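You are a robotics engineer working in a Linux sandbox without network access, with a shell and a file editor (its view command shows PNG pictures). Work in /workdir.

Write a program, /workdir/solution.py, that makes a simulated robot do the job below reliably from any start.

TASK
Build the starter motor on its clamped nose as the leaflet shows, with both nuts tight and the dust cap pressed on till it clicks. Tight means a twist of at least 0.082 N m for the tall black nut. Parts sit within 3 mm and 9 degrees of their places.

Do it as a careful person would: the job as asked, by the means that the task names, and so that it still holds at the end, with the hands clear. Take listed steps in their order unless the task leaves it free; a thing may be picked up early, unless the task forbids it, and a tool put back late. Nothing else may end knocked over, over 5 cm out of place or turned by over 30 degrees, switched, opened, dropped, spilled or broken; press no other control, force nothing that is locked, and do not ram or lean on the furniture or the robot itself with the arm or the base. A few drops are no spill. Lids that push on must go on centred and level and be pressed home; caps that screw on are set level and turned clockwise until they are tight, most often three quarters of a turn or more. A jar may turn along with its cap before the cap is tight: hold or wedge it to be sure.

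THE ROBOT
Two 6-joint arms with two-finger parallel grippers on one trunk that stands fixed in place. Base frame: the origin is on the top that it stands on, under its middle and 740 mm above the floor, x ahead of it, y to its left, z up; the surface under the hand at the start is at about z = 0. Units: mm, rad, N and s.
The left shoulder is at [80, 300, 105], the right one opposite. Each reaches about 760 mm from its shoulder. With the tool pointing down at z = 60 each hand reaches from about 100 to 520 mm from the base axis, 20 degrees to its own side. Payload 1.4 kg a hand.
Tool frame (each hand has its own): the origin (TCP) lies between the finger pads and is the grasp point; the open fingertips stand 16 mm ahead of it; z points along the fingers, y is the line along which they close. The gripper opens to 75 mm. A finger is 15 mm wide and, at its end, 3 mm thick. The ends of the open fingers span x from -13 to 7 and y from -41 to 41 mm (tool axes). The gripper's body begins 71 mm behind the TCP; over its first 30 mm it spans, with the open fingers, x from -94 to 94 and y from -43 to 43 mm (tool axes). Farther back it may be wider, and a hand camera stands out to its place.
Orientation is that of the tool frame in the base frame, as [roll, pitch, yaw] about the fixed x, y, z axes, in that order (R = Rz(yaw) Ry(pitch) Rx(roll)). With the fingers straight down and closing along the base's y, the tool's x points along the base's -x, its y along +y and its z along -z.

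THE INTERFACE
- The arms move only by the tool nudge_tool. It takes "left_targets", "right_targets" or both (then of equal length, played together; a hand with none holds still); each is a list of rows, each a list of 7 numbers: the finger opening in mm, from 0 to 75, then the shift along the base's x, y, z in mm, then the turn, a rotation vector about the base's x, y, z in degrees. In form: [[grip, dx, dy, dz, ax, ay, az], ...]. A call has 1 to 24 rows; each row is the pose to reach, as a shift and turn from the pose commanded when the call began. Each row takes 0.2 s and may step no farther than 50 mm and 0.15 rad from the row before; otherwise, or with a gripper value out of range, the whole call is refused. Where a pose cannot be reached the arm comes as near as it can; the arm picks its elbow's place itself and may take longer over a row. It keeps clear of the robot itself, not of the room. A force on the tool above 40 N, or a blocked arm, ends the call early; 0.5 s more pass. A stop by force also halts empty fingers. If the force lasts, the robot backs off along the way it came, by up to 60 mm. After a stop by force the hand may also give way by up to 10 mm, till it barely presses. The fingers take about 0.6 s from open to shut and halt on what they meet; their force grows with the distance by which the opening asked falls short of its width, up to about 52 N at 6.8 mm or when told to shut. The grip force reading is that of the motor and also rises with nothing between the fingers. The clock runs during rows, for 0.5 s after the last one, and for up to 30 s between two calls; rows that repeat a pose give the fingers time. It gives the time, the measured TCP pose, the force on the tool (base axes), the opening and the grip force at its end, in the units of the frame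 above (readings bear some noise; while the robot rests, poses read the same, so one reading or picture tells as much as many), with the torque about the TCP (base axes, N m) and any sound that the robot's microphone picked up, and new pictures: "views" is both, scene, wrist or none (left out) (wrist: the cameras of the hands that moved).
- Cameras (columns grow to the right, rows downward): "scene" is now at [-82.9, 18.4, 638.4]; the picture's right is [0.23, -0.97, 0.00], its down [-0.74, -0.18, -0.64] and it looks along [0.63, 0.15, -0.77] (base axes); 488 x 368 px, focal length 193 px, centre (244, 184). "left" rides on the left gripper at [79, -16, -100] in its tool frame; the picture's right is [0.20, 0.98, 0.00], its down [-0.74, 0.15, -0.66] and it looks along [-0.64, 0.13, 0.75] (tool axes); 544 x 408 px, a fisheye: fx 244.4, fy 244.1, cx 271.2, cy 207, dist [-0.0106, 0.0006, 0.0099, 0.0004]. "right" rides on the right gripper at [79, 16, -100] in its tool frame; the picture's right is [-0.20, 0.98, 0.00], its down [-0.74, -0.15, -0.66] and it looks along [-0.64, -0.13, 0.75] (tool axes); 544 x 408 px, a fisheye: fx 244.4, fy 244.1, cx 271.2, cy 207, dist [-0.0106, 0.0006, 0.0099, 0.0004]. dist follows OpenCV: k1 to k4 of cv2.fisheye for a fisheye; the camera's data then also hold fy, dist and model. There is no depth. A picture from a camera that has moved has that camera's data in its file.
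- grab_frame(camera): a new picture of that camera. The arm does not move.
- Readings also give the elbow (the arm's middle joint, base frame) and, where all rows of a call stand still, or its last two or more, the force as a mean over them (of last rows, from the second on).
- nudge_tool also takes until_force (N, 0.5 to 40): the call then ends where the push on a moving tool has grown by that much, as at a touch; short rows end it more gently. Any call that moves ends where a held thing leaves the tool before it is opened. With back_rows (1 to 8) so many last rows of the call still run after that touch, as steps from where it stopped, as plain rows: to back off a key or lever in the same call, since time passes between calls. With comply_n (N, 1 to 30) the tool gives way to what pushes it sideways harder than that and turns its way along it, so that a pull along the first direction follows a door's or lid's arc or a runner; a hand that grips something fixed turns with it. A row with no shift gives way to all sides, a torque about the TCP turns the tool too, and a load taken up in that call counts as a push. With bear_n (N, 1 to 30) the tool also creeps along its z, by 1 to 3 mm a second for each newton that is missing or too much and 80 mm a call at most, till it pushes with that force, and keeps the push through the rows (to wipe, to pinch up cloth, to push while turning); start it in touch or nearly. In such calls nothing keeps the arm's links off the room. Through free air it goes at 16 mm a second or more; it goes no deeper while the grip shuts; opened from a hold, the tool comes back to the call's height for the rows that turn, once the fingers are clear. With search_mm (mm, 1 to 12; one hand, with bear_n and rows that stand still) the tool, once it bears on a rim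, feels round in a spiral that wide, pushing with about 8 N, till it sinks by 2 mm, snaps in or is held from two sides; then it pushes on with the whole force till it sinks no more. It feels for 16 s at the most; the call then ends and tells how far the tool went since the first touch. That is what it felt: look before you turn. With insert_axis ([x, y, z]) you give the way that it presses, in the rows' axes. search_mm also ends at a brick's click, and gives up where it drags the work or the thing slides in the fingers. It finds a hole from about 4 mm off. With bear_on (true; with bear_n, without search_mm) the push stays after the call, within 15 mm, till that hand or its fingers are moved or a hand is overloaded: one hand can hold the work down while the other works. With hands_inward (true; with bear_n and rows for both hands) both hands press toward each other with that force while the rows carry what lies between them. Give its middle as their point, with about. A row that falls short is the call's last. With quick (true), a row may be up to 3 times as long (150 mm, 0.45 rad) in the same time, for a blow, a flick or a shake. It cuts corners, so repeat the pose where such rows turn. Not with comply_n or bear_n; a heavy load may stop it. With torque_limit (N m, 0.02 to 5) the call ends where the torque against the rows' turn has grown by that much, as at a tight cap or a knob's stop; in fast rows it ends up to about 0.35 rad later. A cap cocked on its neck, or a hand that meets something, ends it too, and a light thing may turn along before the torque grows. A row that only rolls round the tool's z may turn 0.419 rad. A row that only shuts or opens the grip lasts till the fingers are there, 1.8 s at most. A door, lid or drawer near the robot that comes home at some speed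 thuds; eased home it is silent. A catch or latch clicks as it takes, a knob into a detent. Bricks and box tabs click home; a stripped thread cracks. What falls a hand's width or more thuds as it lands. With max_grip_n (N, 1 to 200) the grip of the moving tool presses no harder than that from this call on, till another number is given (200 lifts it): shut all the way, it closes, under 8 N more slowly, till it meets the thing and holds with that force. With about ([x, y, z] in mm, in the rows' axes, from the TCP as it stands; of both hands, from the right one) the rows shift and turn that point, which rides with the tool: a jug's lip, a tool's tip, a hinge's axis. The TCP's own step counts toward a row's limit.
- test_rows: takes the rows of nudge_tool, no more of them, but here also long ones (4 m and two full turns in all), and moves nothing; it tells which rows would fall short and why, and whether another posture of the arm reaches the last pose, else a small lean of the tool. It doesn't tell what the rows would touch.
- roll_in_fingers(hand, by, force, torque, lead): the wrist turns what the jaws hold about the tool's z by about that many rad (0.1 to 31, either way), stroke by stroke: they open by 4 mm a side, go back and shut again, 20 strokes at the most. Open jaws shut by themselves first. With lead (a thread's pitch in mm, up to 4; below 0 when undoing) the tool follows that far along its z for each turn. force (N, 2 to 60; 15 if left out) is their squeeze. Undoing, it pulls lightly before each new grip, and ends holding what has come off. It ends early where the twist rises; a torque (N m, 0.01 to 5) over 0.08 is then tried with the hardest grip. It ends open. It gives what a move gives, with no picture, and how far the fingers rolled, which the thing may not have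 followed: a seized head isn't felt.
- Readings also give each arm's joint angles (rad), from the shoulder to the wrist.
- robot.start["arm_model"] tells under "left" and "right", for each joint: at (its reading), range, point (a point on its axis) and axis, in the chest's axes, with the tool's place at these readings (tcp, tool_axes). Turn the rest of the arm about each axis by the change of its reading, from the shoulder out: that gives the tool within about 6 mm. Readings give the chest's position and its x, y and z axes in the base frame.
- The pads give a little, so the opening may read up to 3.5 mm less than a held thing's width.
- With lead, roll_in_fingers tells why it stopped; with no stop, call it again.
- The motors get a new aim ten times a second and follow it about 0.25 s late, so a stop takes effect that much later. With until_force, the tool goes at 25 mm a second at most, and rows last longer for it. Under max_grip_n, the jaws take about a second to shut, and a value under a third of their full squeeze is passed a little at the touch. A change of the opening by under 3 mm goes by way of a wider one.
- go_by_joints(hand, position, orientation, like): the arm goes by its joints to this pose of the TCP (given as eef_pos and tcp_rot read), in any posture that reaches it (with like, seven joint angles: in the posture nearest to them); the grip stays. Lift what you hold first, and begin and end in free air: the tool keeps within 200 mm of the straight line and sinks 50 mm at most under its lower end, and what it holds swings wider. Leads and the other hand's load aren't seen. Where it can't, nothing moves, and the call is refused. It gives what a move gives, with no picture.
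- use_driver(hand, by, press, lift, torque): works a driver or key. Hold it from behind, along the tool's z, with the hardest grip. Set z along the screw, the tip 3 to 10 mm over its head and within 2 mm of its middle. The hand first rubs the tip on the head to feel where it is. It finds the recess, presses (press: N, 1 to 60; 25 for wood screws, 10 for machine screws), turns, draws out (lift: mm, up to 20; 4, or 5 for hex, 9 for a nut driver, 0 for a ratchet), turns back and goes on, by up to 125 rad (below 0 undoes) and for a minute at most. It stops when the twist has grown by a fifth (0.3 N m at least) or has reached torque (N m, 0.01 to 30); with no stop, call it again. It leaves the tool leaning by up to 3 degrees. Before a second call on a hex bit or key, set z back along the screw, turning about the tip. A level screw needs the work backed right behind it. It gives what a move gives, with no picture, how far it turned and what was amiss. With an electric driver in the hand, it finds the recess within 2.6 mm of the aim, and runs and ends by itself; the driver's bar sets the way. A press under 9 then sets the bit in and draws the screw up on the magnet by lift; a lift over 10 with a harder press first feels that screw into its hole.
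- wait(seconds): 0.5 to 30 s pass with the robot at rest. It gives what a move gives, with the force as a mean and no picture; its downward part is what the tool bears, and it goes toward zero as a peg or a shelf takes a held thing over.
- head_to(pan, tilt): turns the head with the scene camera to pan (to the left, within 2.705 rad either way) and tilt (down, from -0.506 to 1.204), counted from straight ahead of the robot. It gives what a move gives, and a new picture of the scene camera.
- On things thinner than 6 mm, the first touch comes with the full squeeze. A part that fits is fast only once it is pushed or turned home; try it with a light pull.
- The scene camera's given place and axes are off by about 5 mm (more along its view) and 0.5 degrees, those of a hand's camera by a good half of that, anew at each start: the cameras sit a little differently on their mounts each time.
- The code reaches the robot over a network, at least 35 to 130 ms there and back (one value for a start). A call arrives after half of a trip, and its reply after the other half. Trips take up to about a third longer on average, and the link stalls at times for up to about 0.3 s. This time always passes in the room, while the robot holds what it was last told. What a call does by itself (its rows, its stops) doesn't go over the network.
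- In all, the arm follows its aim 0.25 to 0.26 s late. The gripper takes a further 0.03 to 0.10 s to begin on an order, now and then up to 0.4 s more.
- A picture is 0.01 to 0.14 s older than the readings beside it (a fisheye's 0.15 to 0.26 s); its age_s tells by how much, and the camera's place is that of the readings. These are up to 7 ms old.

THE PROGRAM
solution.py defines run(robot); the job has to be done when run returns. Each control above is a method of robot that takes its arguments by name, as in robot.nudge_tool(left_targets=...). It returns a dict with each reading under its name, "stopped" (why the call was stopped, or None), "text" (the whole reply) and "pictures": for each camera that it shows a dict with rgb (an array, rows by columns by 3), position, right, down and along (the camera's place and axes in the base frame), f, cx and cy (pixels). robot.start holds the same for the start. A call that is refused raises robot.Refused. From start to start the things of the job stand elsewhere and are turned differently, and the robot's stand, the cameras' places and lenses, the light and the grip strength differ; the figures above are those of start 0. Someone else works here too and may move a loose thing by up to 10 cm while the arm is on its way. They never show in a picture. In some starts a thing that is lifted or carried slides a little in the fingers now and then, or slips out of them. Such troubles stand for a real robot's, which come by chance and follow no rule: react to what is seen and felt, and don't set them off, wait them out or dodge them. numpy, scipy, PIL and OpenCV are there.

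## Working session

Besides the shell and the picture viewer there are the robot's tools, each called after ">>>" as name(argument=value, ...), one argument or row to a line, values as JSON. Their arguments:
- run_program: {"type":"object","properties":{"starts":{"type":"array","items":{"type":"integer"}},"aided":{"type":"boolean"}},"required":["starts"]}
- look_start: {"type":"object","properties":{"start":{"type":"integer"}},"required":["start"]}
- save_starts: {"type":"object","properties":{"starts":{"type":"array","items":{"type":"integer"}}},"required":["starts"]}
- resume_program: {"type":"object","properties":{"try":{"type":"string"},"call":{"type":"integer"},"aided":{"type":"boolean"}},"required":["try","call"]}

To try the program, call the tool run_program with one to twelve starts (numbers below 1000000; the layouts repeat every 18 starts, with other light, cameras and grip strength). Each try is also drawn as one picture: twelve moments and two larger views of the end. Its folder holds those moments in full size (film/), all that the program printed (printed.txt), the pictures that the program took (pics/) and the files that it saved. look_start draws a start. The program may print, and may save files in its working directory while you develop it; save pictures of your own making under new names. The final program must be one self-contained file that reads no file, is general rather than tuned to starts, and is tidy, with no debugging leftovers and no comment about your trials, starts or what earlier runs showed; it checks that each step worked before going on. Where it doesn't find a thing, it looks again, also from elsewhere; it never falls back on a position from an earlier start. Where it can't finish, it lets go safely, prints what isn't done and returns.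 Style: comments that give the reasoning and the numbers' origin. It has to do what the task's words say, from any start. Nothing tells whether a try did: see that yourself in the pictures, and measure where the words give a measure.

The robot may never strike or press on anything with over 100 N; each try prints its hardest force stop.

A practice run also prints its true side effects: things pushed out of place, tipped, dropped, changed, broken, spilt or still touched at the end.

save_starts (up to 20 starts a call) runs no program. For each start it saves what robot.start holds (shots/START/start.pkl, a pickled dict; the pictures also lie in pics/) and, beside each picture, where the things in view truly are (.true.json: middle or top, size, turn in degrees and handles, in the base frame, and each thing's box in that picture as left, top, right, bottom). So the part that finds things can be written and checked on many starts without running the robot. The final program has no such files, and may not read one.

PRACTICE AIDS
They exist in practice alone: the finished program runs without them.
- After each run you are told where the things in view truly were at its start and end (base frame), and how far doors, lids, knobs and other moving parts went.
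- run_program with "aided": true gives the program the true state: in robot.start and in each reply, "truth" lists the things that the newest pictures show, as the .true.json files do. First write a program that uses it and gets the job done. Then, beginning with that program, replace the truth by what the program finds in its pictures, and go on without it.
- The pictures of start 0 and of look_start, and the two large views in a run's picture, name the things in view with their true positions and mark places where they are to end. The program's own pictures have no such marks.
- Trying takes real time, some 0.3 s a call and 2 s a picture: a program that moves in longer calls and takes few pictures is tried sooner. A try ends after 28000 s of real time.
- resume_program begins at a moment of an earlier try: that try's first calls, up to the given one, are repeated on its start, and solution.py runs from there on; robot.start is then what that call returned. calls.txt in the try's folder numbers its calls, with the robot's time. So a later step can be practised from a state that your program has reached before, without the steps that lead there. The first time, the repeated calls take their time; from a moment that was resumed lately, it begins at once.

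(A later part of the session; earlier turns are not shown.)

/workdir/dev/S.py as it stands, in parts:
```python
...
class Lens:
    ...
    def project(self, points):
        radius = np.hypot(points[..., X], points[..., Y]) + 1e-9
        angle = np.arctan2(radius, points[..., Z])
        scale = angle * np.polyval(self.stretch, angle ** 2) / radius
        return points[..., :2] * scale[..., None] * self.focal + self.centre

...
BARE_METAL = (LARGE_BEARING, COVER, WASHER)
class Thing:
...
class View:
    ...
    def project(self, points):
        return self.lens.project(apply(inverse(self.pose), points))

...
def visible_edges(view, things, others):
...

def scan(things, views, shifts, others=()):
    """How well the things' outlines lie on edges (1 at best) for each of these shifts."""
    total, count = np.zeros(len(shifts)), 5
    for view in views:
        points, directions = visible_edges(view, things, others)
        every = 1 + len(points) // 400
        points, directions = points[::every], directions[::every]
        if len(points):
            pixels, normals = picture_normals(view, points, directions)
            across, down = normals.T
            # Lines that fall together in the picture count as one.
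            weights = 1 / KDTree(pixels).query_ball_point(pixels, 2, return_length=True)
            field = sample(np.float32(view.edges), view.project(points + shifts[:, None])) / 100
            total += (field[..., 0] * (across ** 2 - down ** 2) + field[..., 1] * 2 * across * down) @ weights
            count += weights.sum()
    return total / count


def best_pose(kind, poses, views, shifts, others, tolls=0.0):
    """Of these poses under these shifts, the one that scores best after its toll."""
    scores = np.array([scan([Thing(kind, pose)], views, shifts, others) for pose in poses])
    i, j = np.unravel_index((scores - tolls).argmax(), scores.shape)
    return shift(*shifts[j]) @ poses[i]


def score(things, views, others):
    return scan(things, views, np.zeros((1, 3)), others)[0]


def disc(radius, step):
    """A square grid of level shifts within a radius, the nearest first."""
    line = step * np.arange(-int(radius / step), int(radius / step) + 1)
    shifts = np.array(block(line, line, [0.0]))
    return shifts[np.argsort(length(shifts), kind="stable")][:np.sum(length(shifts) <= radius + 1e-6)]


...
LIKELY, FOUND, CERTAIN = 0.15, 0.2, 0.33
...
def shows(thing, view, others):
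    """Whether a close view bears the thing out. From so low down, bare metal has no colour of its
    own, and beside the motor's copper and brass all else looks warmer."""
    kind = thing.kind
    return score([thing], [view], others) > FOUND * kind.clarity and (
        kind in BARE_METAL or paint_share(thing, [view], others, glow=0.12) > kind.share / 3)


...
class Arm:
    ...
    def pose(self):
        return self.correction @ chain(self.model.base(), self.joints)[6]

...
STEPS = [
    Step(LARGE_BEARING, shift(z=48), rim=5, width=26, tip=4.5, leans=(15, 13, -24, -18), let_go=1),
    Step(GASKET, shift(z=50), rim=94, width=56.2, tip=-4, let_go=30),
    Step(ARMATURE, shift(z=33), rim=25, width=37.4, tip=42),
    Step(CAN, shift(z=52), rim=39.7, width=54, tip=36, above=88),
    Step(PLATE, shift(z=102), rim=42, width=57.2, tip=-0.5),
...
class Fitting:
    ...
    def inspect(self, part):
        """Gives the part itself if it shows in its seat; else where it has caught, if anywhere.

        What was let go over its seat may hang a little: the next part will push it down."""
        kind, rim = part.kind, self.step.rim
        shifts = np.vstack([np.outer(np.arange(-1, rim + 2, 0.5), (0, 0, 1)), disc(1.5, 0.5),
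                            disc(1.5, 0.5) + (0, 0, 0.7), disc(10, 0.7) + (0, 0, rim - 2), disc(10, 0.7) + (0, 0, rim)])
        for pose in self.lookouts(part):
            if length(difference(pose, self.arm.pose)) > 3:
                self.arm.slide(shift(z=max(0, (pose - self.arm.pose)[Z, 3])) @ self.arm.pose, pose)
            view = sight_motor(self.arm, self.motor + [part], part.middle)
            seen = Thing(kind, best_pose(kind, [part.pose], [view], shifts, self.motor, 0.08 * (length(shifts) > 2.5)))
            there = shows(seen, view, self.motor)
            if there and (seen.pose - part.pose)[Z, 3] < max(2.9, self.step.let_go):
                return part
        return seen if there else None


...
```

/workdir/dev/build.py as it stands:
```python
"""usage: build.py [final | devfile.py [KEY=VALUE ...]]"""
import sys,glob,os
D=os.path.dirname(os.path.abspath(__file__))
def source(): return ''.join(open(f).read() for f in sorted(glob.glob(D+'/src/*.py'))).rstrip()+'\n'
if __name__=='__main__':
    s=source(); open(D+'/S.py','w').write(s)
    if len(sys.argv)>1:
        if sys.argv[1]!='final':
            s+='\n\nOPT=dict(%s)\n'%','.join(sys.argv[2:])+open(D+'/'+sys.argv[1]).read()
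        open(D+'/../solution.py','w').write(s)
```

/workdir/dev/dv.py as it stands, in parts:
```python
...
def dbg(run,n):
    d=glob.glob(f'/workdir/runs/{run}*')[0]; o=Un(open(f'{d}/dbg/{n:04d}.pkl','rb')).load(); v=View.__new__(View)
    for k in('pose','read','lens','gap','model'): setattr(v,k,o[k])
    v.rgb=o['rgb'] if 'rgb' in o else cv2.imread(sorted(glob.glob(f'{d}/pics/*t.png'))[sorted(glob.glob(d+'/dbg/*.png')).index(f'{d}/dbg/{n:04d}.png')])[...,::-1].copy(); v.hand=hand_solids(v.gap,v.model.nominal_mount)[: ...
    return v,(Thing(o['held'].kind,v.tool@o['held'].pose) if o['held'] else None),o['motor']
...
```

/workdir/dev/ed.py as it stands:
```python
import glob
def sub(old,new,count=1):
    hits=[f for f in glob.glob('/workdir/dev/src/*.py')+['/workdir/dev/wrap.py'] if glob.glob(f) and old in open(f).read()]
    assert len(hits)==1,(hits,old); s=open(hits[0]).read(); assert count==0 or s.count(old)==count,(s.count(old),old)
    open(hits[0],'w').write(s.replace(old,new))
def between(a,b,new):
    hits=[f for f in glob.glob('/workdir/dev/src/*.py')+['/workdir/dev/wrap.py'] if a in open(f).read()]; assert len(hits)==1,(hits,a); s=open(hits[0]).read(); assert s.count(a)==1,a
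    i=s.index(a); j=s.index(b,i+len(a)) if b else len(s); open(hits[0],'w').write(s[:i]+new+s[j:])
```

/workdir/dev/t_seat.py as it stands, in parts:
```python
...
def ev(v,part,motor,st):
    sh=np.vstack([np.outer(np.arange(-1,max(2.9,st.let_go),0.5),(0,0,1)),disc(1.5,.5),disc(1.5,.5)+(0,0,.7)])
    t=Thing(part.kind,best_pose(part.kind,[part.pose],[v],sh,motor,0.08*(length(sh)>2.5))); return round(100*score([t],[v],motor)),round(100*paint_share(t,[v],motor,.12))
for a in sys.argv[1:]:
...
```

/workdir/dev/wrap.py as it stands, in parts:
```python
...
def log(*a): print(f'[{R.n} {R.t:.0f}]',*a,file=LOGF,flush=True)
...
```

View /workdir/tmp/a.png

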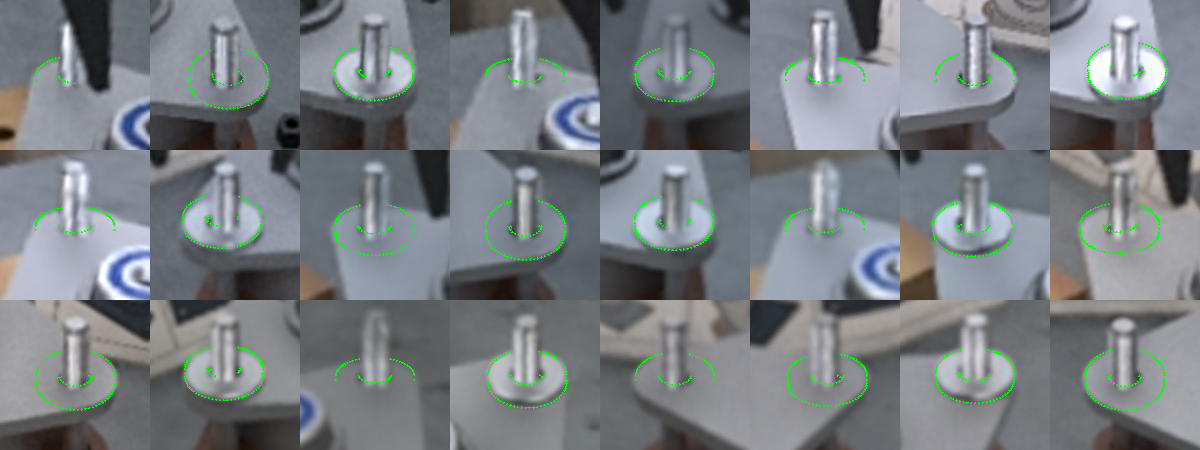

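```bash
cd /workdir/dev; export OMP_NUM_THREADS=1; cat > e1.py <<'EOF'
from ed import *
sub('''def scan(things, views, shifts, others=()):
    """How well the things' outlines lie on edges (1 at best) for each of these shifts."""''','''def scan(things, views, shifts, others=(), own_only=False):
    """How well the things' outlines lie on edges (1 at best) for each of these shifts. With
    own_only, what runs within three pixels of the others' outlines is left out."""''')
sub('''        every = 1 + len(points) // 400
        points, directions = points[::every], directions[::every]
''','''        keep = np.arange(len(points)) % (1 + len(points) // 400) == 0
        if own_only:
            keep &= KDTree(view.project(visible_edges(view, others, ())[0])).query(view.project(points))[0] > 3
        points, directions = points[keep], directions[keep]
''')
sub("""def score(things, views, others):
    return scan(things, views, np.zeros((1, 3)), others)[0]""","""def score(things, views, others, own_only=False):
    return scan(things, views, np.zeros((1, 3)), others, own_only)[0]""")
EOF
python e1.py; sed -i 's/return round(100\*score(\[t\],\[v\],motor))/return round(100*score([t],[v],motor,True))/' t_seat.py; python t_seat.py 035 036; cat > t5.py <<'EOF'
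from dv import *
for d in sorted(glob.glob(f'/workdir/runs/03[56]*')):
    l=[l for l in open(d+'/log.txt') if 'line_up' in l][0]; v,L,m=dbg(d.split('/')[-1],int(l[1:].split()[0]))
    t=Thing(L.kind,best_pose(L.kind,[m[0].pose@STEPS[0].seat],[v],np.vstack([disc(1.5,.5)+(0,0,z) for z in (-1,0,1,2)]),m+[L])); print(round(100*score([t],[v],m+[L])),round(100*score([t],[v],m+[L],True)),end=' | ')
EOF
python t5.py
```

```text
 black bearing 0.45 in: 36/47 38/30 39/47 39/61 43/39 44/9 44/16  out: 
starter gasket 0.65 in: 17/86 18/94 21/97 32/97 41/95 42/95 42/97  out: 52/0 53/0 54/0 56/0 56/0
arter armature 0.4 in: 29/70 33/68 34/65 35/69 35/69 38/41 43/65  out: 2/0 3/0 4/0 5/0 11/0
ack magnet can 0.65 in: 46/82 48/83 49/81 50/84 50/87 53/93 56/95  out: 3/22 3/24 4/12 5/22 9/12
wn brush plate 0.5 in: 37/19 41/21 42/24 43/31 43/44 45/24 46/21  out: 1/0 1/1 3/0 3/0 5/1
carbon brush 0.45 in: 0/17 0/50 11/53 15/57 15/60 16/21 16/40  out: 10/0 11/0 11/0 12/0 19/0
 thrust washer 0.65 in: 17/89 20/90 21/90 24/90 26/90 30/90 37/90  out: 6/0 8/0 13/0 14/0 21/0
lloy end cover 0.65 in: 33/0 37/0 41/0 44/1 44/5 44/24 45/4  out: 4/0 5/5 6/2 8/3 9/2
l blue bearing 0.4 in: 28/65 34/58 39/56 40/56 41/63 42/65 44/67  out: 4/0 5/0 7/0 7/0 9/0
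el stud washer 0.45 in: 19/0 23/0 26/0 26/11 27/0 29/0 29/0  out: 6/0 7/0 9/0 12/0 12/0
tall black nut 0.45 in:   out: 10/0 10/0 11/0 11/0 15/0
range dust cap 0.65 in: 57/31 58/28 61/36 62/92 62/97 63/92 65/97  out: 22/0 23/0 23/0 23/0 24/0
19 -7 | 11 3 | 11 2 | 9 6 | 9 1 | 16 3 | 16 -4 | 16 14 | 10 5 | 
```

```bash
cd /workdir/dev; export OMP_NUM_THREADS=1; cat > e1.py <<'EOF'
from ed import *
sub("glow=0.12) > kind.share / 3)","glow=0.12) > 0.13)")
sub('''            there = shows(seen, view, self.motor)
''','''            there = shows(seen, view, self.motor)
            if kind in BARE_METAL:      # the cover's bare ear has much the outline of a washer
                there &= score([seen], [view], self.motor, own_only=True) > LIKELY
''')
EOF
python e1.py; python build.py wrap.py views=1 stop=16
```

```text
(no output)
```

>>> run_program(
  starts=[117,119,120,121,122,123,124,125],
)

```text
start 117: the program ran to its end; ended at 705 s after 607 calls; force stops 0; side effects: mg core tipped; mg coil0 was pushed out of place; mg core was pushed out of place; mg core was dropped, not set down; picture: runs/038_start117/film.png
truly, at the start (base frame, mm): large black bearing middle [255.0, 177.0, 5.0], turned 150.0 degrees; green starter gasket middle [158.0, 158.0, 12.0], turned -103.0 degrees; starter armature middle [408.0, 39.0, 19.0], turned -49.0 degrees; black magnet can middle [555.0, 316.0, 25.0], turned 161.0 degrees; brown brush plate middle [495.0, -6.0, 5.0], turned -114.0 degrees; carbon brush middle [305.0, -190.0, 8.0], turned 153.0 degrees; carbon brush middle [373.0, -101.0, 8.0], turned 40.0 degrees; carbon brush middle [501.0, -183.0, 8.0], turned -16.0 degrees; carbon brush middle [256.0, -74.0, 8.0], turned 139.0 degrees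; red thrust washer middle [412.0, -155.0, 15.0], turned -87.0 degrees; alloy end cover middle [149.0, 24.0, 14.0], turned -128.0 degrees; small blue bearing middle [498.0, -270.0, 5.0], turned 142.0 degrees; steel stud washer middle [414.0, -199.0, 15.0], turned -87.0 degrees; steel stud washer middle [417.0, -243.0, 15.0], turned -87.0 degrees; tall black nut middle [303.0, -116.0, 6.0], turned -72.0 degrees; tall black nut middle [307.0, -255.0, 6.0], turned 69.0 degrees
truly, at the end (base frame, mm): large black bearing middle [348.0, 30.0, 53.0], turned 89.0 degrees; green starter gasket middle [158.0, 158.0, 12.0], turned -103.0 degrees; starter armature middle [408.0, 39.0, 19.0], turned -49.0 degrees; black magnet can middle [555.0, 316.0, 25.0], turned 161.0 degrees; brown brush plate middle [495.0, -6.0, 5.0], turned -114.0 degrees; carbon brush middle [305.0, -190.0, 8.0], turned 153.0 degrees; carbon brush middle [373.0, -101.0, 8.0], turned 40.0 degrees; carbon brush middle [501.0, -183.0, 8.0], turned -16.0 degrees; red thrust washer middle [412.0, -155.0, 15.0], turned -87.0 degrees; alloy end cover middle [149.0, 24.0, 14.0], turned -128.0 degrees; small blue bearing middle [498.0, -270.0, 5.0], turned 142.0 degrees; steel stud washer middle [414.0, -199.0, 15.0], turned -87.0 degrees; steel stud washer middle [417.0, -243.0, 15.0], turned -87.0 degrees; tall black nut middle [307.0, -255.0, 6.0], turned 69.0 degrees; orange dust cap middle [605.0, -243.0, 7.0], turned 51.0 degrees; copper lighting coil middle [263.0, -360.0, 15.0], turned 174.0 degrees
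108 ying again: stopped in row 3 (left hand): the held thing left the tool
140 Trying again: the large black bearing isn't where it was
178 Trying again: the fingers missed the large black bearing
193 Trying again: the fingers missed the large black bearing
208 Trying again: the fingers missed the large black bearing
224 Trying again: the fingers missed the large black bearing
230 Trying again: the large black bearing isn't where it was
339 Trying again: the fingers missed the large black bearing
345 Trying again: the large black bearing isn't where it was
604  tall black nut, tall black nut, orange dust cap, tightening the nuts.

start 119: the program ran to its end; ended at 717 s after 656 calls; force stops 0; side effects: none; picture: runs/038_start119/film.png
truly, at the start (base frame, mm): large black bearing middle [139.0, 169.0, 5.0], turned 48.0 degrees; green starter gasket middle [281.0, 284.0, 12.0], turned -69.0 degrees; starter armature middle [186.0, -13.0, 54.0], turned 102.0 degrees; black magnet can middle [461.0, 163.0, 25.0], turned 106.0 degrees; brown brush plate middle [252.0, 124.0, 5.0], turned -177.0 degrees; carbon brush middle [350.0, 268.0, 8.0], turned 21.0 degrees; carbon brush middle [238.0, -308.0, 8.0], turned -79.0 degrees; carbon brush middle [471.0, -218.0, 8.0], turned 47.0 degrees; red thrust washer middle [324.0, -108.0, 15.0], turned -93.0 degrees; alloy end cover middle [198.0, -147.0, 14.0], turned -24.0 degrees; small blue bearing middle [392.0, -183.0, 5.0], turned 87.0 degrees; steel stud washer middle [322.0, -152.0, 15.0], turned -93.0 degrees; steel stud washer middle [319.0, -196.0, 15.0], turned -93.0 degrees; tall black nut middle [407.0, -228.0, 6.0], turned -32.0 degrees; tall black nut middle [612.0, -248.0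, 6.0], turned -166.0 degrees; orange dust cap middle [366.0, -315.0, 7.0], turned -91.0 degrees
truly, at the end (base frame, mm): green starter gasket middle [348.0, 30.0, 51.0], turned -90.0 degrees; starter armature middle [348.0, 30.0, 86.0], turned 117.0 degrees; black magnet can middle [348.0, 30.0, 77.0], turned 45.0 degrees; brown brush plate middle [348.0, 30.0, 107.0], turned 90.0 degrees; alloy end cover middle [348.0, 30.0, 119.0], turned -90.0 degrees; small blue bearing middle [348.0, 30.0, 133.0], turned 116.0 degrees; steel stud washer middle [348.0, -6.0, 129.0], turned -58.0 degrees; steel stud washer middle [348.0, 66.0, 129.0], turned -63.0 degrees; tall black nut middle [348.0, -6.0, 141.0], turned 0.0 degrees; tall black nut middle [348.0, 66.0, 141.0], turned 179.0 degrees; orange dust cap middle [366.0, -315.0, 7.0], turned -91.0 degrees; armature holder middle [378.0, 185.0, 16.0], turned -90.0 degrees; pegged washer holder middle [322.0, -152.0, 9.0], turned -92.0 degrees; gasket rest middle [281.0, 284.0, 6.0], turned -69.0 degrees; starter leaflet middle [621.0, 11.0, 133.0], turned -93.0 degrees
416 Trying again: the small blue bearing isn't where it was

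start 120: the program ran to its end; ended at 735 s after 705 calls; force stops 0; side effects: none; picture: runs/038_start120/film.png
truly, at the start (base frame, mm): large black bearing middle [190.0, 186.0, 5.0], turned 159.0 degrees; green starter gasket middle [279.0, 355.0, 12.0], turned -98.0 degrees; starter armature middle [261.0, 215.0, 54.0], turned 158.0 degrees; black magnet can middle [435.0, 392.0, 25.0], turned 75.0 degrees; brown brush plate middle [167.0, 280.0, 5.0], turned 102.0 degrees; carbon brush middle [398.0, -153.0, 8.0], turned 174.0 degrees; carbon brush middle [497.0, 13.0, 8.0], turned -23.0 degrees; carbon brush middle [436.0, -26.0, 8.0], turned -136.0 degrees; carbon brush middle [460.0, -110.0, 8.0], turned 143.0 degrees; red thrust washer middle [376.0, 17.0, 15.0], turned -118.0 degrees; alloy end cover middle [470.0, 136.0, 14.0], turned -34.0 degrees; small blue bearing middle [309.0, -214.0, 5.0], turned 54.0 degrees; steel stud washer middle [355.0, -22.0, 15.0], turned -118.0 degrees; steel stud washer middle [335.0, -61.0, 15.0], turned -118.0 degrees; tall black nut middle [249.0, 145.0, 6.0], turned 133.0 degrees; tall black nut middle [481.0, -48.0, 6.0], turned -32.0 degrees
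truly, at the end (base frame, mm): green starter gasket middle [348.0, 130.0, 51.0], turned 90.0 degrees; starter armature middle [348.0, 130.0, 86.0], turned 111.0 degrees; black magnet can middle [347.0, 129.0, 77.0], turned 0.0 degrees; brown brush plate middle [348.0, 129.0, 107.0], turned 90.0 degrees; alloy end cover middle [348.0, 129.0, 119.0], turned -90.0 degrees; small blue bearing middle [348.0, 130.0, 133.0], turned 98.0 degrees; steel stud washer middle [349.0, 94.0, 129.0], turned -131.0 degrees; steel stud washer middle [348.0, 166.0, 129.0], turned -44.0 degrees; tall black nut middle [348.0, 94.0, 141.0], turned 120.0 degrees; tall black nut middle [348.0, 166.0, 141.0], turned -1.0 degrees; orange dust cap middle [175.0, -89.0, 7.0], turned -12.0 degrees; armature holder middle [378.0, 285.0, 16.0], turned -90.0 degrees; pegged washer holder middle [356.0, -22.0, 9.0], turned -118.0 degrees; gasket rest middle [279.0, 355.0, 6.0], turned -98.0 degrees; green charging coil middle [263.0, -330.0, 15.0], turned -177.0 degrees; cream source coil middle [264.0, -400.0, 18.0], turned -176.0 degrees

start 121: the program ran to its end; ended at 851 s after 790 calls; force stops 0; side effects: none; picture: runs/038_start121/film.png
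truly, at the start (base frame, mm): large black bearing middle [249.0, 48.0, 5.0], turned 40.0 degrees; green starter gasket middle [272.0, 253.0, 12.0], turned -111.0 degrees; starter armature middle [402.0, 305.0, 54.0], turned 18.0 degrees; black magnet can middle [531.0, 361.0, 25.0], turned 134.0 degrees; brown brush plate middle [457.0, 17.0, 5.0], turned 96.0 degrees; carbon brush middle [313.0, 137.0, 8.0], turned -163.0 degrees; carbon brush middle [384.0, -311.0, 8.0], turned -55.0 degrees; carbon brush middle [292.0, -55.0, 8.0], turned -151.0 degrees; carbon brush middle [332.0, -120.0, 8.0], turned -149.0 degrees; alloy end cover middle [436.0, -103.0, 14.0], turned -76.0 degrees; tall black nut middle [334.0, -233.0, 6.0], turned 92.0 degrees; orange dust cap middle [397.0, -193.0, 7.0], turned 122.0 degrees; armature holder middle [378.0, 185.0, 16.0], turned -90.0 degrees; copper lighting coil middle [323.0, -395.0, 15.0], turned 177.0 degrees; five-pole core middle [435.0, -426.0, 6.0], turned -76.0 degrees; gasket rest middle [272.0, 253.0, 6.0], turned -111.0 degrees
truly, at the end (base frame, mm): green starter gasket middle [348.0, 30.0, 51.0], turned 89.0 degrees; starter armature middle [348.0, 30.0, 86.0], turned -55.0 degrees; black magnet can middle [348.0, 30.0, 77.0], turned 74.0 degrees; brown brush plate middle [348.0, 30.0, 107.0], turned 89.0 degrees; alloy end cover middle [348.0, 31.0, 119.0], turned -90.0 degrees; small blue bearing middle [348.0, 30.0, 135.0], turned -147.0 degrees; steel stud washer middle [348.0, 66.0, 129.0], turned -134.0 degrees; steel stud washer middle [348.0, -7.0, 129.0], turned -60.0 degrees; tall black nut middle [348.0, -6.0, 141.0], turned 120.0 degrees; tall black nut middle [348.0, 66.0, 141.0], turned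 60.0 degrees; orange dust cap middle [397.0, -193.0, 7.0], turned 122.0 degrees; armature holder middle [378.0, 185.0, 16.0], turned -90.0 degrees; pegged washer holder middle [209.0, -166.0, 9.0], turned -104.0 degrees; starter leaflet middle [614.0, 59.0, 133.0], turned -91.0 degrees; gasket rest middle [272.0, 253.0, 6.0], turned -111.0 degrees; copper lighting coil middle [263.0, -360.0, 15.0], turned 174.0 degrees
264 Trying again: the brown brush plate isn't where it was

start 122: the program ran to its end; ended at 994 s after 956 calls; force stops 0; side effects: none; picture: runs/038_start122/film.png
truly, at the start (base frame, mm): large black bearing middle [425.0, 105.0, 5.0], turned 134.0 degrees; green starter gasket middle [181.0, 295.0, 12.0], turned -97.0 degrees; starter armature middle [384.0, 13.0, 54.0], turned 1.0 degrees; black magnet can middle [414.0, 260.0, 25.0], turned -164.0 degrees; brown brush plate middle [506.0, 347.0, 5.0], turned 91.0 degrees; carbon brush middle [359.0, 166.0, 8.0], turned 20.0 degrees; carbon brush middle [345.0, -48.0, 8.0], turned -117.0 degrees; carbon brush middle [415.0, -185.0, 8.0], turned -178.0 degrees; red thrust washer middle [300.0, -76.0, 15.0], turned -97.0 degrees; alloy end cover middle [422.0, -114.0, 14.0], turned -174.0 degrees; small blue bearing middle [184.0, -5.0, 5.0], turned -7.0 degrees; steel stud washer middle [294.0, -119.0, 15.0], turned -97.0 degrees; steel stud washer middle [289.0, -163.0, 15.0], turned -97.0 degrees; tall black nut middle [380.0, -179.0, 6.0], turned -172.0 degrees; orange dust cap middle [496.0, -256.0, 7.0], turned -164.0 degrees; five-pole core middle [385.0, -376.0, 6.0], turned -76.0 degrees
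truly, at the end (base frame, mm): green starter gasket middle [298.0, 79.0, 51.0], turned -90.0 degrees; starter armature middle [298.0, 80.0, 86.0], turned 31.0 degrees; black magnet can middle [299.0, 79.0, 77.0], turned 149.0 degrees; brown brush plate middle [298.0, 80.0, 107.0], turned 90.0 degrees; alloy end cover middle [298.0, 80.0, 119.0], turned -89.0 degrees; small blue bearing middle [298.0, 80.0, 133.0], turned -11.0 degrees; steel stud washer middle [298.0, 116.0, 129.0], turned -40.0 degrees; steel stud washer middle [298.0, 44.0, 129.0], turned -53.0 degrees; tall black nut middle [298.0, 116.0, 141.0], turned -60.0 degrees; tall black nut middle [298.0, 44.0, 141.0], turned 179.0 degrees; orange dust cap middle [496.0, -256.0, 7.0], turned -164.0 degrees; pegged washer holder middle [294.0, -119.0, 9.0], turned -97.0 degrees; armature holder middle [328.0, 235.0, 16.0], turned -90.0 degrees; starter leaflet middle [582.0, 80.0, 133.0], turned -90.0 degrees; gasket rest middle [181.0, 295.0, 6.0], turned -97.0 degrees; copper lighting coil middle [213.0, -310.0, 15.0], turned 174.0 degrees
191 Trying again: the large black bearing won't go in
241 Trying again: the left arm fell short
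266 Trying again: the right arm finds no way
348 Trying again: the fingers missed the green starter gasket
645 Trying again: the carbon brush won't go in

start 123: the program ran to its end; ended at 783 s after 686 calls; force stops 0; side effects: none; picture: runs/038_start123/film.png
truly, at the start (base frame, mm): large black bearing middle [334.0, -78.0, 5.0], turned -129.0 degrees; green starter gasket middle [298.0, 288.0, 12.0], turned -60.0 degrees; starter armature middle [378.0, 89.0, 60.0], turned -118.0 degrees; black magnet can middle [267.0, 174.0, 25.0], turned -74.0 degrees; brown brush plate middle [451.0, 279.0, 5.0], turned -98.0 degrees; carbon brush middle [479.0, 36.0, 8.0], turned 98.0 degrees; carbon brush middle [442.0, 162.0, 8.0], turned 132.0 degrees; carbon brush middle [325.0, -238.0, 8.0], turned 119.0 degrees; carbon brush middle [380.0, -170.0, 8.0], turned 154.0 degrees; alloy end cover middle [199.0, 56.0, 14.0], turned -140.0 degrees; small blue bearing middle [495.0, -286.0, 5.0], turned 25.0 degrees; steel stud washer middle [257.0, -149.0, 15.0], turned -68.0 degrees; steel stud washer middle [273.0, -189.0, 15.0], turned -68.0 degrees; tall black nut middle [425.0, -180.0, 6.0], turned 27.0 degrees; tall black nut middle [346.0, -199.0, 6.0], turned -117.0 degrees; orange dust cap middle [382.0, -249.0, 7.0], turned -154.0 degrees
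truly, at the end (base frame, mm): green starter gasket middle [348.0, 30.0, 51.0], turned -90.0 degrees; starter armature middle [348.0, 30.0, 86.0], turned -74.0 degrees; black magnet can middle [348.0, 30.0, 77.0], turned -105.0 degrees; brown brush plate middle [348.0, 31.0, 107.0], turned 90.0 degrees; alloy end cover middle [348.0, 31.0, 119.0], turned -90.0 degrees; small blue bearing middle [348.0, 30.0, 133.0], turned 67.0 degrees; steel stud washer middle [348.0, -6.0, 129.0], turned -38.0 degrees; steel stud washer middle [348.0, 66.0, 129.0], turned -40.0 degrees; tall black nut middle [348.0, 66.0, 141.0], turned 60.0 degrees; tall black nut middle [348.0, -6.0, 141.0], turned -119.0 degrees; orange dust cap middle [382.0, -249.0, 7.0], turned -154.0 degrees; armature holder middle [378.0, 185.0, 16.0], turned -90.0 degrees; gasket rest middle [298.0, 288.0, 6.0], turned -60.0 degrees; pegged washer holder middle [257.0, -148.0, 9.0], turned -68.0 degrees; starter leaflet middle [622.0, -25.0, 133.0], turned -89.0 degrees
90 Trying again: the large black bearing isn't where it was
384 Trying again: the carbon brush has turned

start 124: the program ran to its end; ended at 648 s after 614 calls; force stops 0; side effects: none; picture: runs/038_start124/film.png
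truly, at the start (base frame, mm): large black bearing middle [330.0, -96.0, 5.0], turned -161.0 degrees; green starter gasket middle [262.0, 256.0, 12.0], turned -98.0 degrees; starter armature middle [484.0, 198.0, 54.0], turned 131.0 degrees; black magnet can middle [268.0, 136.0, 25.0], turned -82.0 degrees; brown brush plate middle [372.0, 303.0, 5.0], turned -25.0 degrees; carbon brush middle [266.0, 36.0, 8.0], turned 156.0 degrees; carbon brush middle [483.0, -17.0, 8.0], turned 9.0 degrees; carbon brush middle [359.0, -187.0, 8.0], turned -175.0 degrees; alloy end cover middle [496.0, -257.0, 14.0], turned -144.0 degrees; small blue bearing middle [432.0, -47.0, 5.0], turned 110.0 degrees; tall black nut middle [377.0, 120.0, 6.0], turned -15.0 degrees; orange dust cap middle [318.0, -151.0, 7.0], turned -77.0 degrees; armature holder middle [378.0, 185.0, 16.0], turned -90.0 degrees; copper lighting coil middle [323.0, -395.0, 15.0], turned 177.0 degrees; five-pole core middle [435.0, -426.0, 6.0], turned -76.0 degrees; copper lighting coil middle [263.0, -360.0, 15.0], turned 174.0 degrees
truly, at the end (base frame, mm): green starter gasket middle [348.0, 30.0, 51.0], turned -90.0 degrees; starter armature middle [348.0, 30.0, 86.0], turned 57.0 degrees; black magnet can middle [348.0, 30.0, 77.0], turned -68.0 degrees; brown brush plate middle [349.0, 30.0, 107.0], turned -90.0 degrees; alloy end cover middle [348.0, 30.0, 119.0], turned -91.0 degrees; small blue bearing middle [348.0, 30.0, 133.0], turned 132.0 degrees; steel stud washer middle [348.0, 66.0, 129.0], turned -47.0 degrees; steel stud washer middle [348.0, -6.0, 129.0], turned -61.0 degrees; tall black nut middle [348.0, -6.0, 141.0], turned 0.0 degrees; tall black nut middle [348.0, 66.0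, 141.0], turned 180.0 degrees; orange dust cap middle [318.0, -151.0, 7.0], turned -77.0 degrees; pegged washer holder middle [206.0, -115.0, 9.0], turned -76.0 degrees; armature holder middle [378.0, 185.0, 16.0], turned -90.0 degrees; copper lighting coil middle [263.0, -360.0, 15.0], turned 174.0 degrees; green charging coil middle [263.0, -430.0, 15.0], turned -177.0 degrees; starter leaflet middle [632.0, 30.0, 133.0], turned -90.0 degrees

start 125: the program ran to its end; ended at 927 s after 922 calls; force stops 0; side effects: none; picture: runs/038_start125/film.png
truly, at the start (base frame, mm): large black bearing middle [140.0, -30.0, 5.0], turned 125.0 degrees; green starter gasket middle [286.0, 299.0, 12.0], turned -84.0 degrees; starter armature middle [336.0, -28.0, 60.0], turned -48.0 degrees; black magnet can middle [130.0, 207.0, 25.0], turned 25.0 degrees; brown brush plate middle [427.0, 153.0, 5.0], turned 87.0 degrees; carbon brush middle [384.0, -29.0, 8.0], turned 69.0 degrees; carbon brush middle [451.0, -68.0, 8.0], turned -105.0 degrees; carbon brush middle [305.0, 120.0, 8.0], turned -154.0 degrees; carbon brush middle [432.0, 46.0, 8.0], turned -129.0 degrees; red thrust washer middle [353.0, -163.0, 15.0], turned -77.0 degrees; alloy end cover middle [196.0, 98.0, 14.0], turned -167.0 degrees; small blue bearing middle [195.0, -240.0, 5.0], turned 53.0 degrees; steel stud washer middle [362.0, -205.0, 15.0], turned -77.0 degrees; steel stud washer middle [372.0, -248.0, 15.0], turned -77.0 degrees; tall black nut middle [251.0, -102.0, 6.0], turned 57.0 degrees; orange dust cap middle [279.0, -242.0, 7.0], turned -68.0 degrees
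truly, at the end (base frame, mm): green starter gasket middle [298.0, 30.0, 51.0], turned -90.0 degrees; starter armature middle [298.0, 30.0, 86.0], turned -108.0 degrees; black magnet can middle [298.0, 30.0, 77.0], turned -13.0 degrees; brown brush plate middle [298.0, 30.0, 107.0], turned 90.0 degrees; alloy end cover middle [298.0, 29.0, 119.0], turned -90.0 degrees; small blue bearing middle [298.0, 30.0, 133.0], turned 59.0 degrees; steel stud washer middle [298.0, -6.0, 129.0], turned -90.0 degrees; steel stud washer middle [298.0, 66.0, 129.0], turned -11.0 degrees; tall black nut middle [298.0, 66.0, 141.0], turned 60.0 degrees; tall black nut middle [298.0, -6.0, 141.0], turned -179.0 degrees; orange dust cap middle [279.0, -242.0, 7.0], turned -68.0 degrees; armature holder middle [328.0, 185.0, 16.0], turned -90.0 degrees; copper lighting coil middle [213.0, -360.0, 15.0], turned 174.0 degrees; copper lighting coil middle [273.0, -395.0, 15.0], turned 177.0 degrees; gasket rest middle [286.0, 299.0, 6.0], turned -84.0 degrees; green charging coil middle [213.0, -430.0, 15.0], turned -177.0 degrees
95 ing again: stopped in row 5 (right hand): the held thing left the tool
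```

```bash
cd /workdir/dev; ls; wc -l src/*.py; ls /workdir; cat l.py
```

```text
S.py
ba.py
base.py
build.py
dv.py
e1.py
ed.py
errmodel.py
exp1.py
exp2.py
exp3.py
gt.py
l.py
lk.py
m.py
offs.py
old_views_with_mosaic.py
p.py
pick_survey.py
pk.py
refine_poses.py
shp.py
src
surv.py
t.py
t2.py
t3.py
t4.py
t5.py
t6.py
t_find.py
t_load.py
t_seat.py
util.py
wrap.py
x.py
x1.py
x2.py
x3.py
x_lib.py
z.py
   216 src/a_geometry.py
   133 src/b_shapes.py
   108 src/c_parts.py
   218 src/d_views.py
   145 src/e_fit.py
   117 src/f_find.py
   248 src/g_arm.py
   160 src/h_plan.py
   240 src/i_fit.py
   129 src/j_nut.py
   329 src/k_job.py
  2043 total
dev
pics
runs
shots
solution.py
start0
tmp
"""l.py run [from] [to] [-a]: compact log"""
import sys,glob,re
A=[a for a in sys.argv[1:] if a!='-a']; d=glob.glob(f'/workdir/runs/{A[0]}*')[0]; lo=int(A[1]) if len(A)>1 else 0; hi=int(A[2]) if len(A)>2 else 1e9; n=0
for l in open(d+'/log.txt'):
    m=re.match(r'\[(\d+) (\d+)\]',l)
    if m: n=int(m[1]); l=(m[1] if 'STEP' not in l else m[0])+l[m.end():]
    l=re.sub(r' +',' ',l).replace('[ ','[').rstrip().replace(' yaw 0.0','').replace(' yaw -0.0',''); l=re.sub(r'(?<![\d])(-?)0\.(\d)',r'\1.\2',l)
    if '-a' not in sys.argv and re.match(r'\d+ [lr] \d+ d .* g[\d.]+ Fz-?\d$',l) and '{' not in l: continue
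    if '-a' not in sys.argv and ' surv ' in l: continue
    if lo<=n<=hi: print(re.sub(r"(?<=\d)\.0\b","",l)[:170])
```

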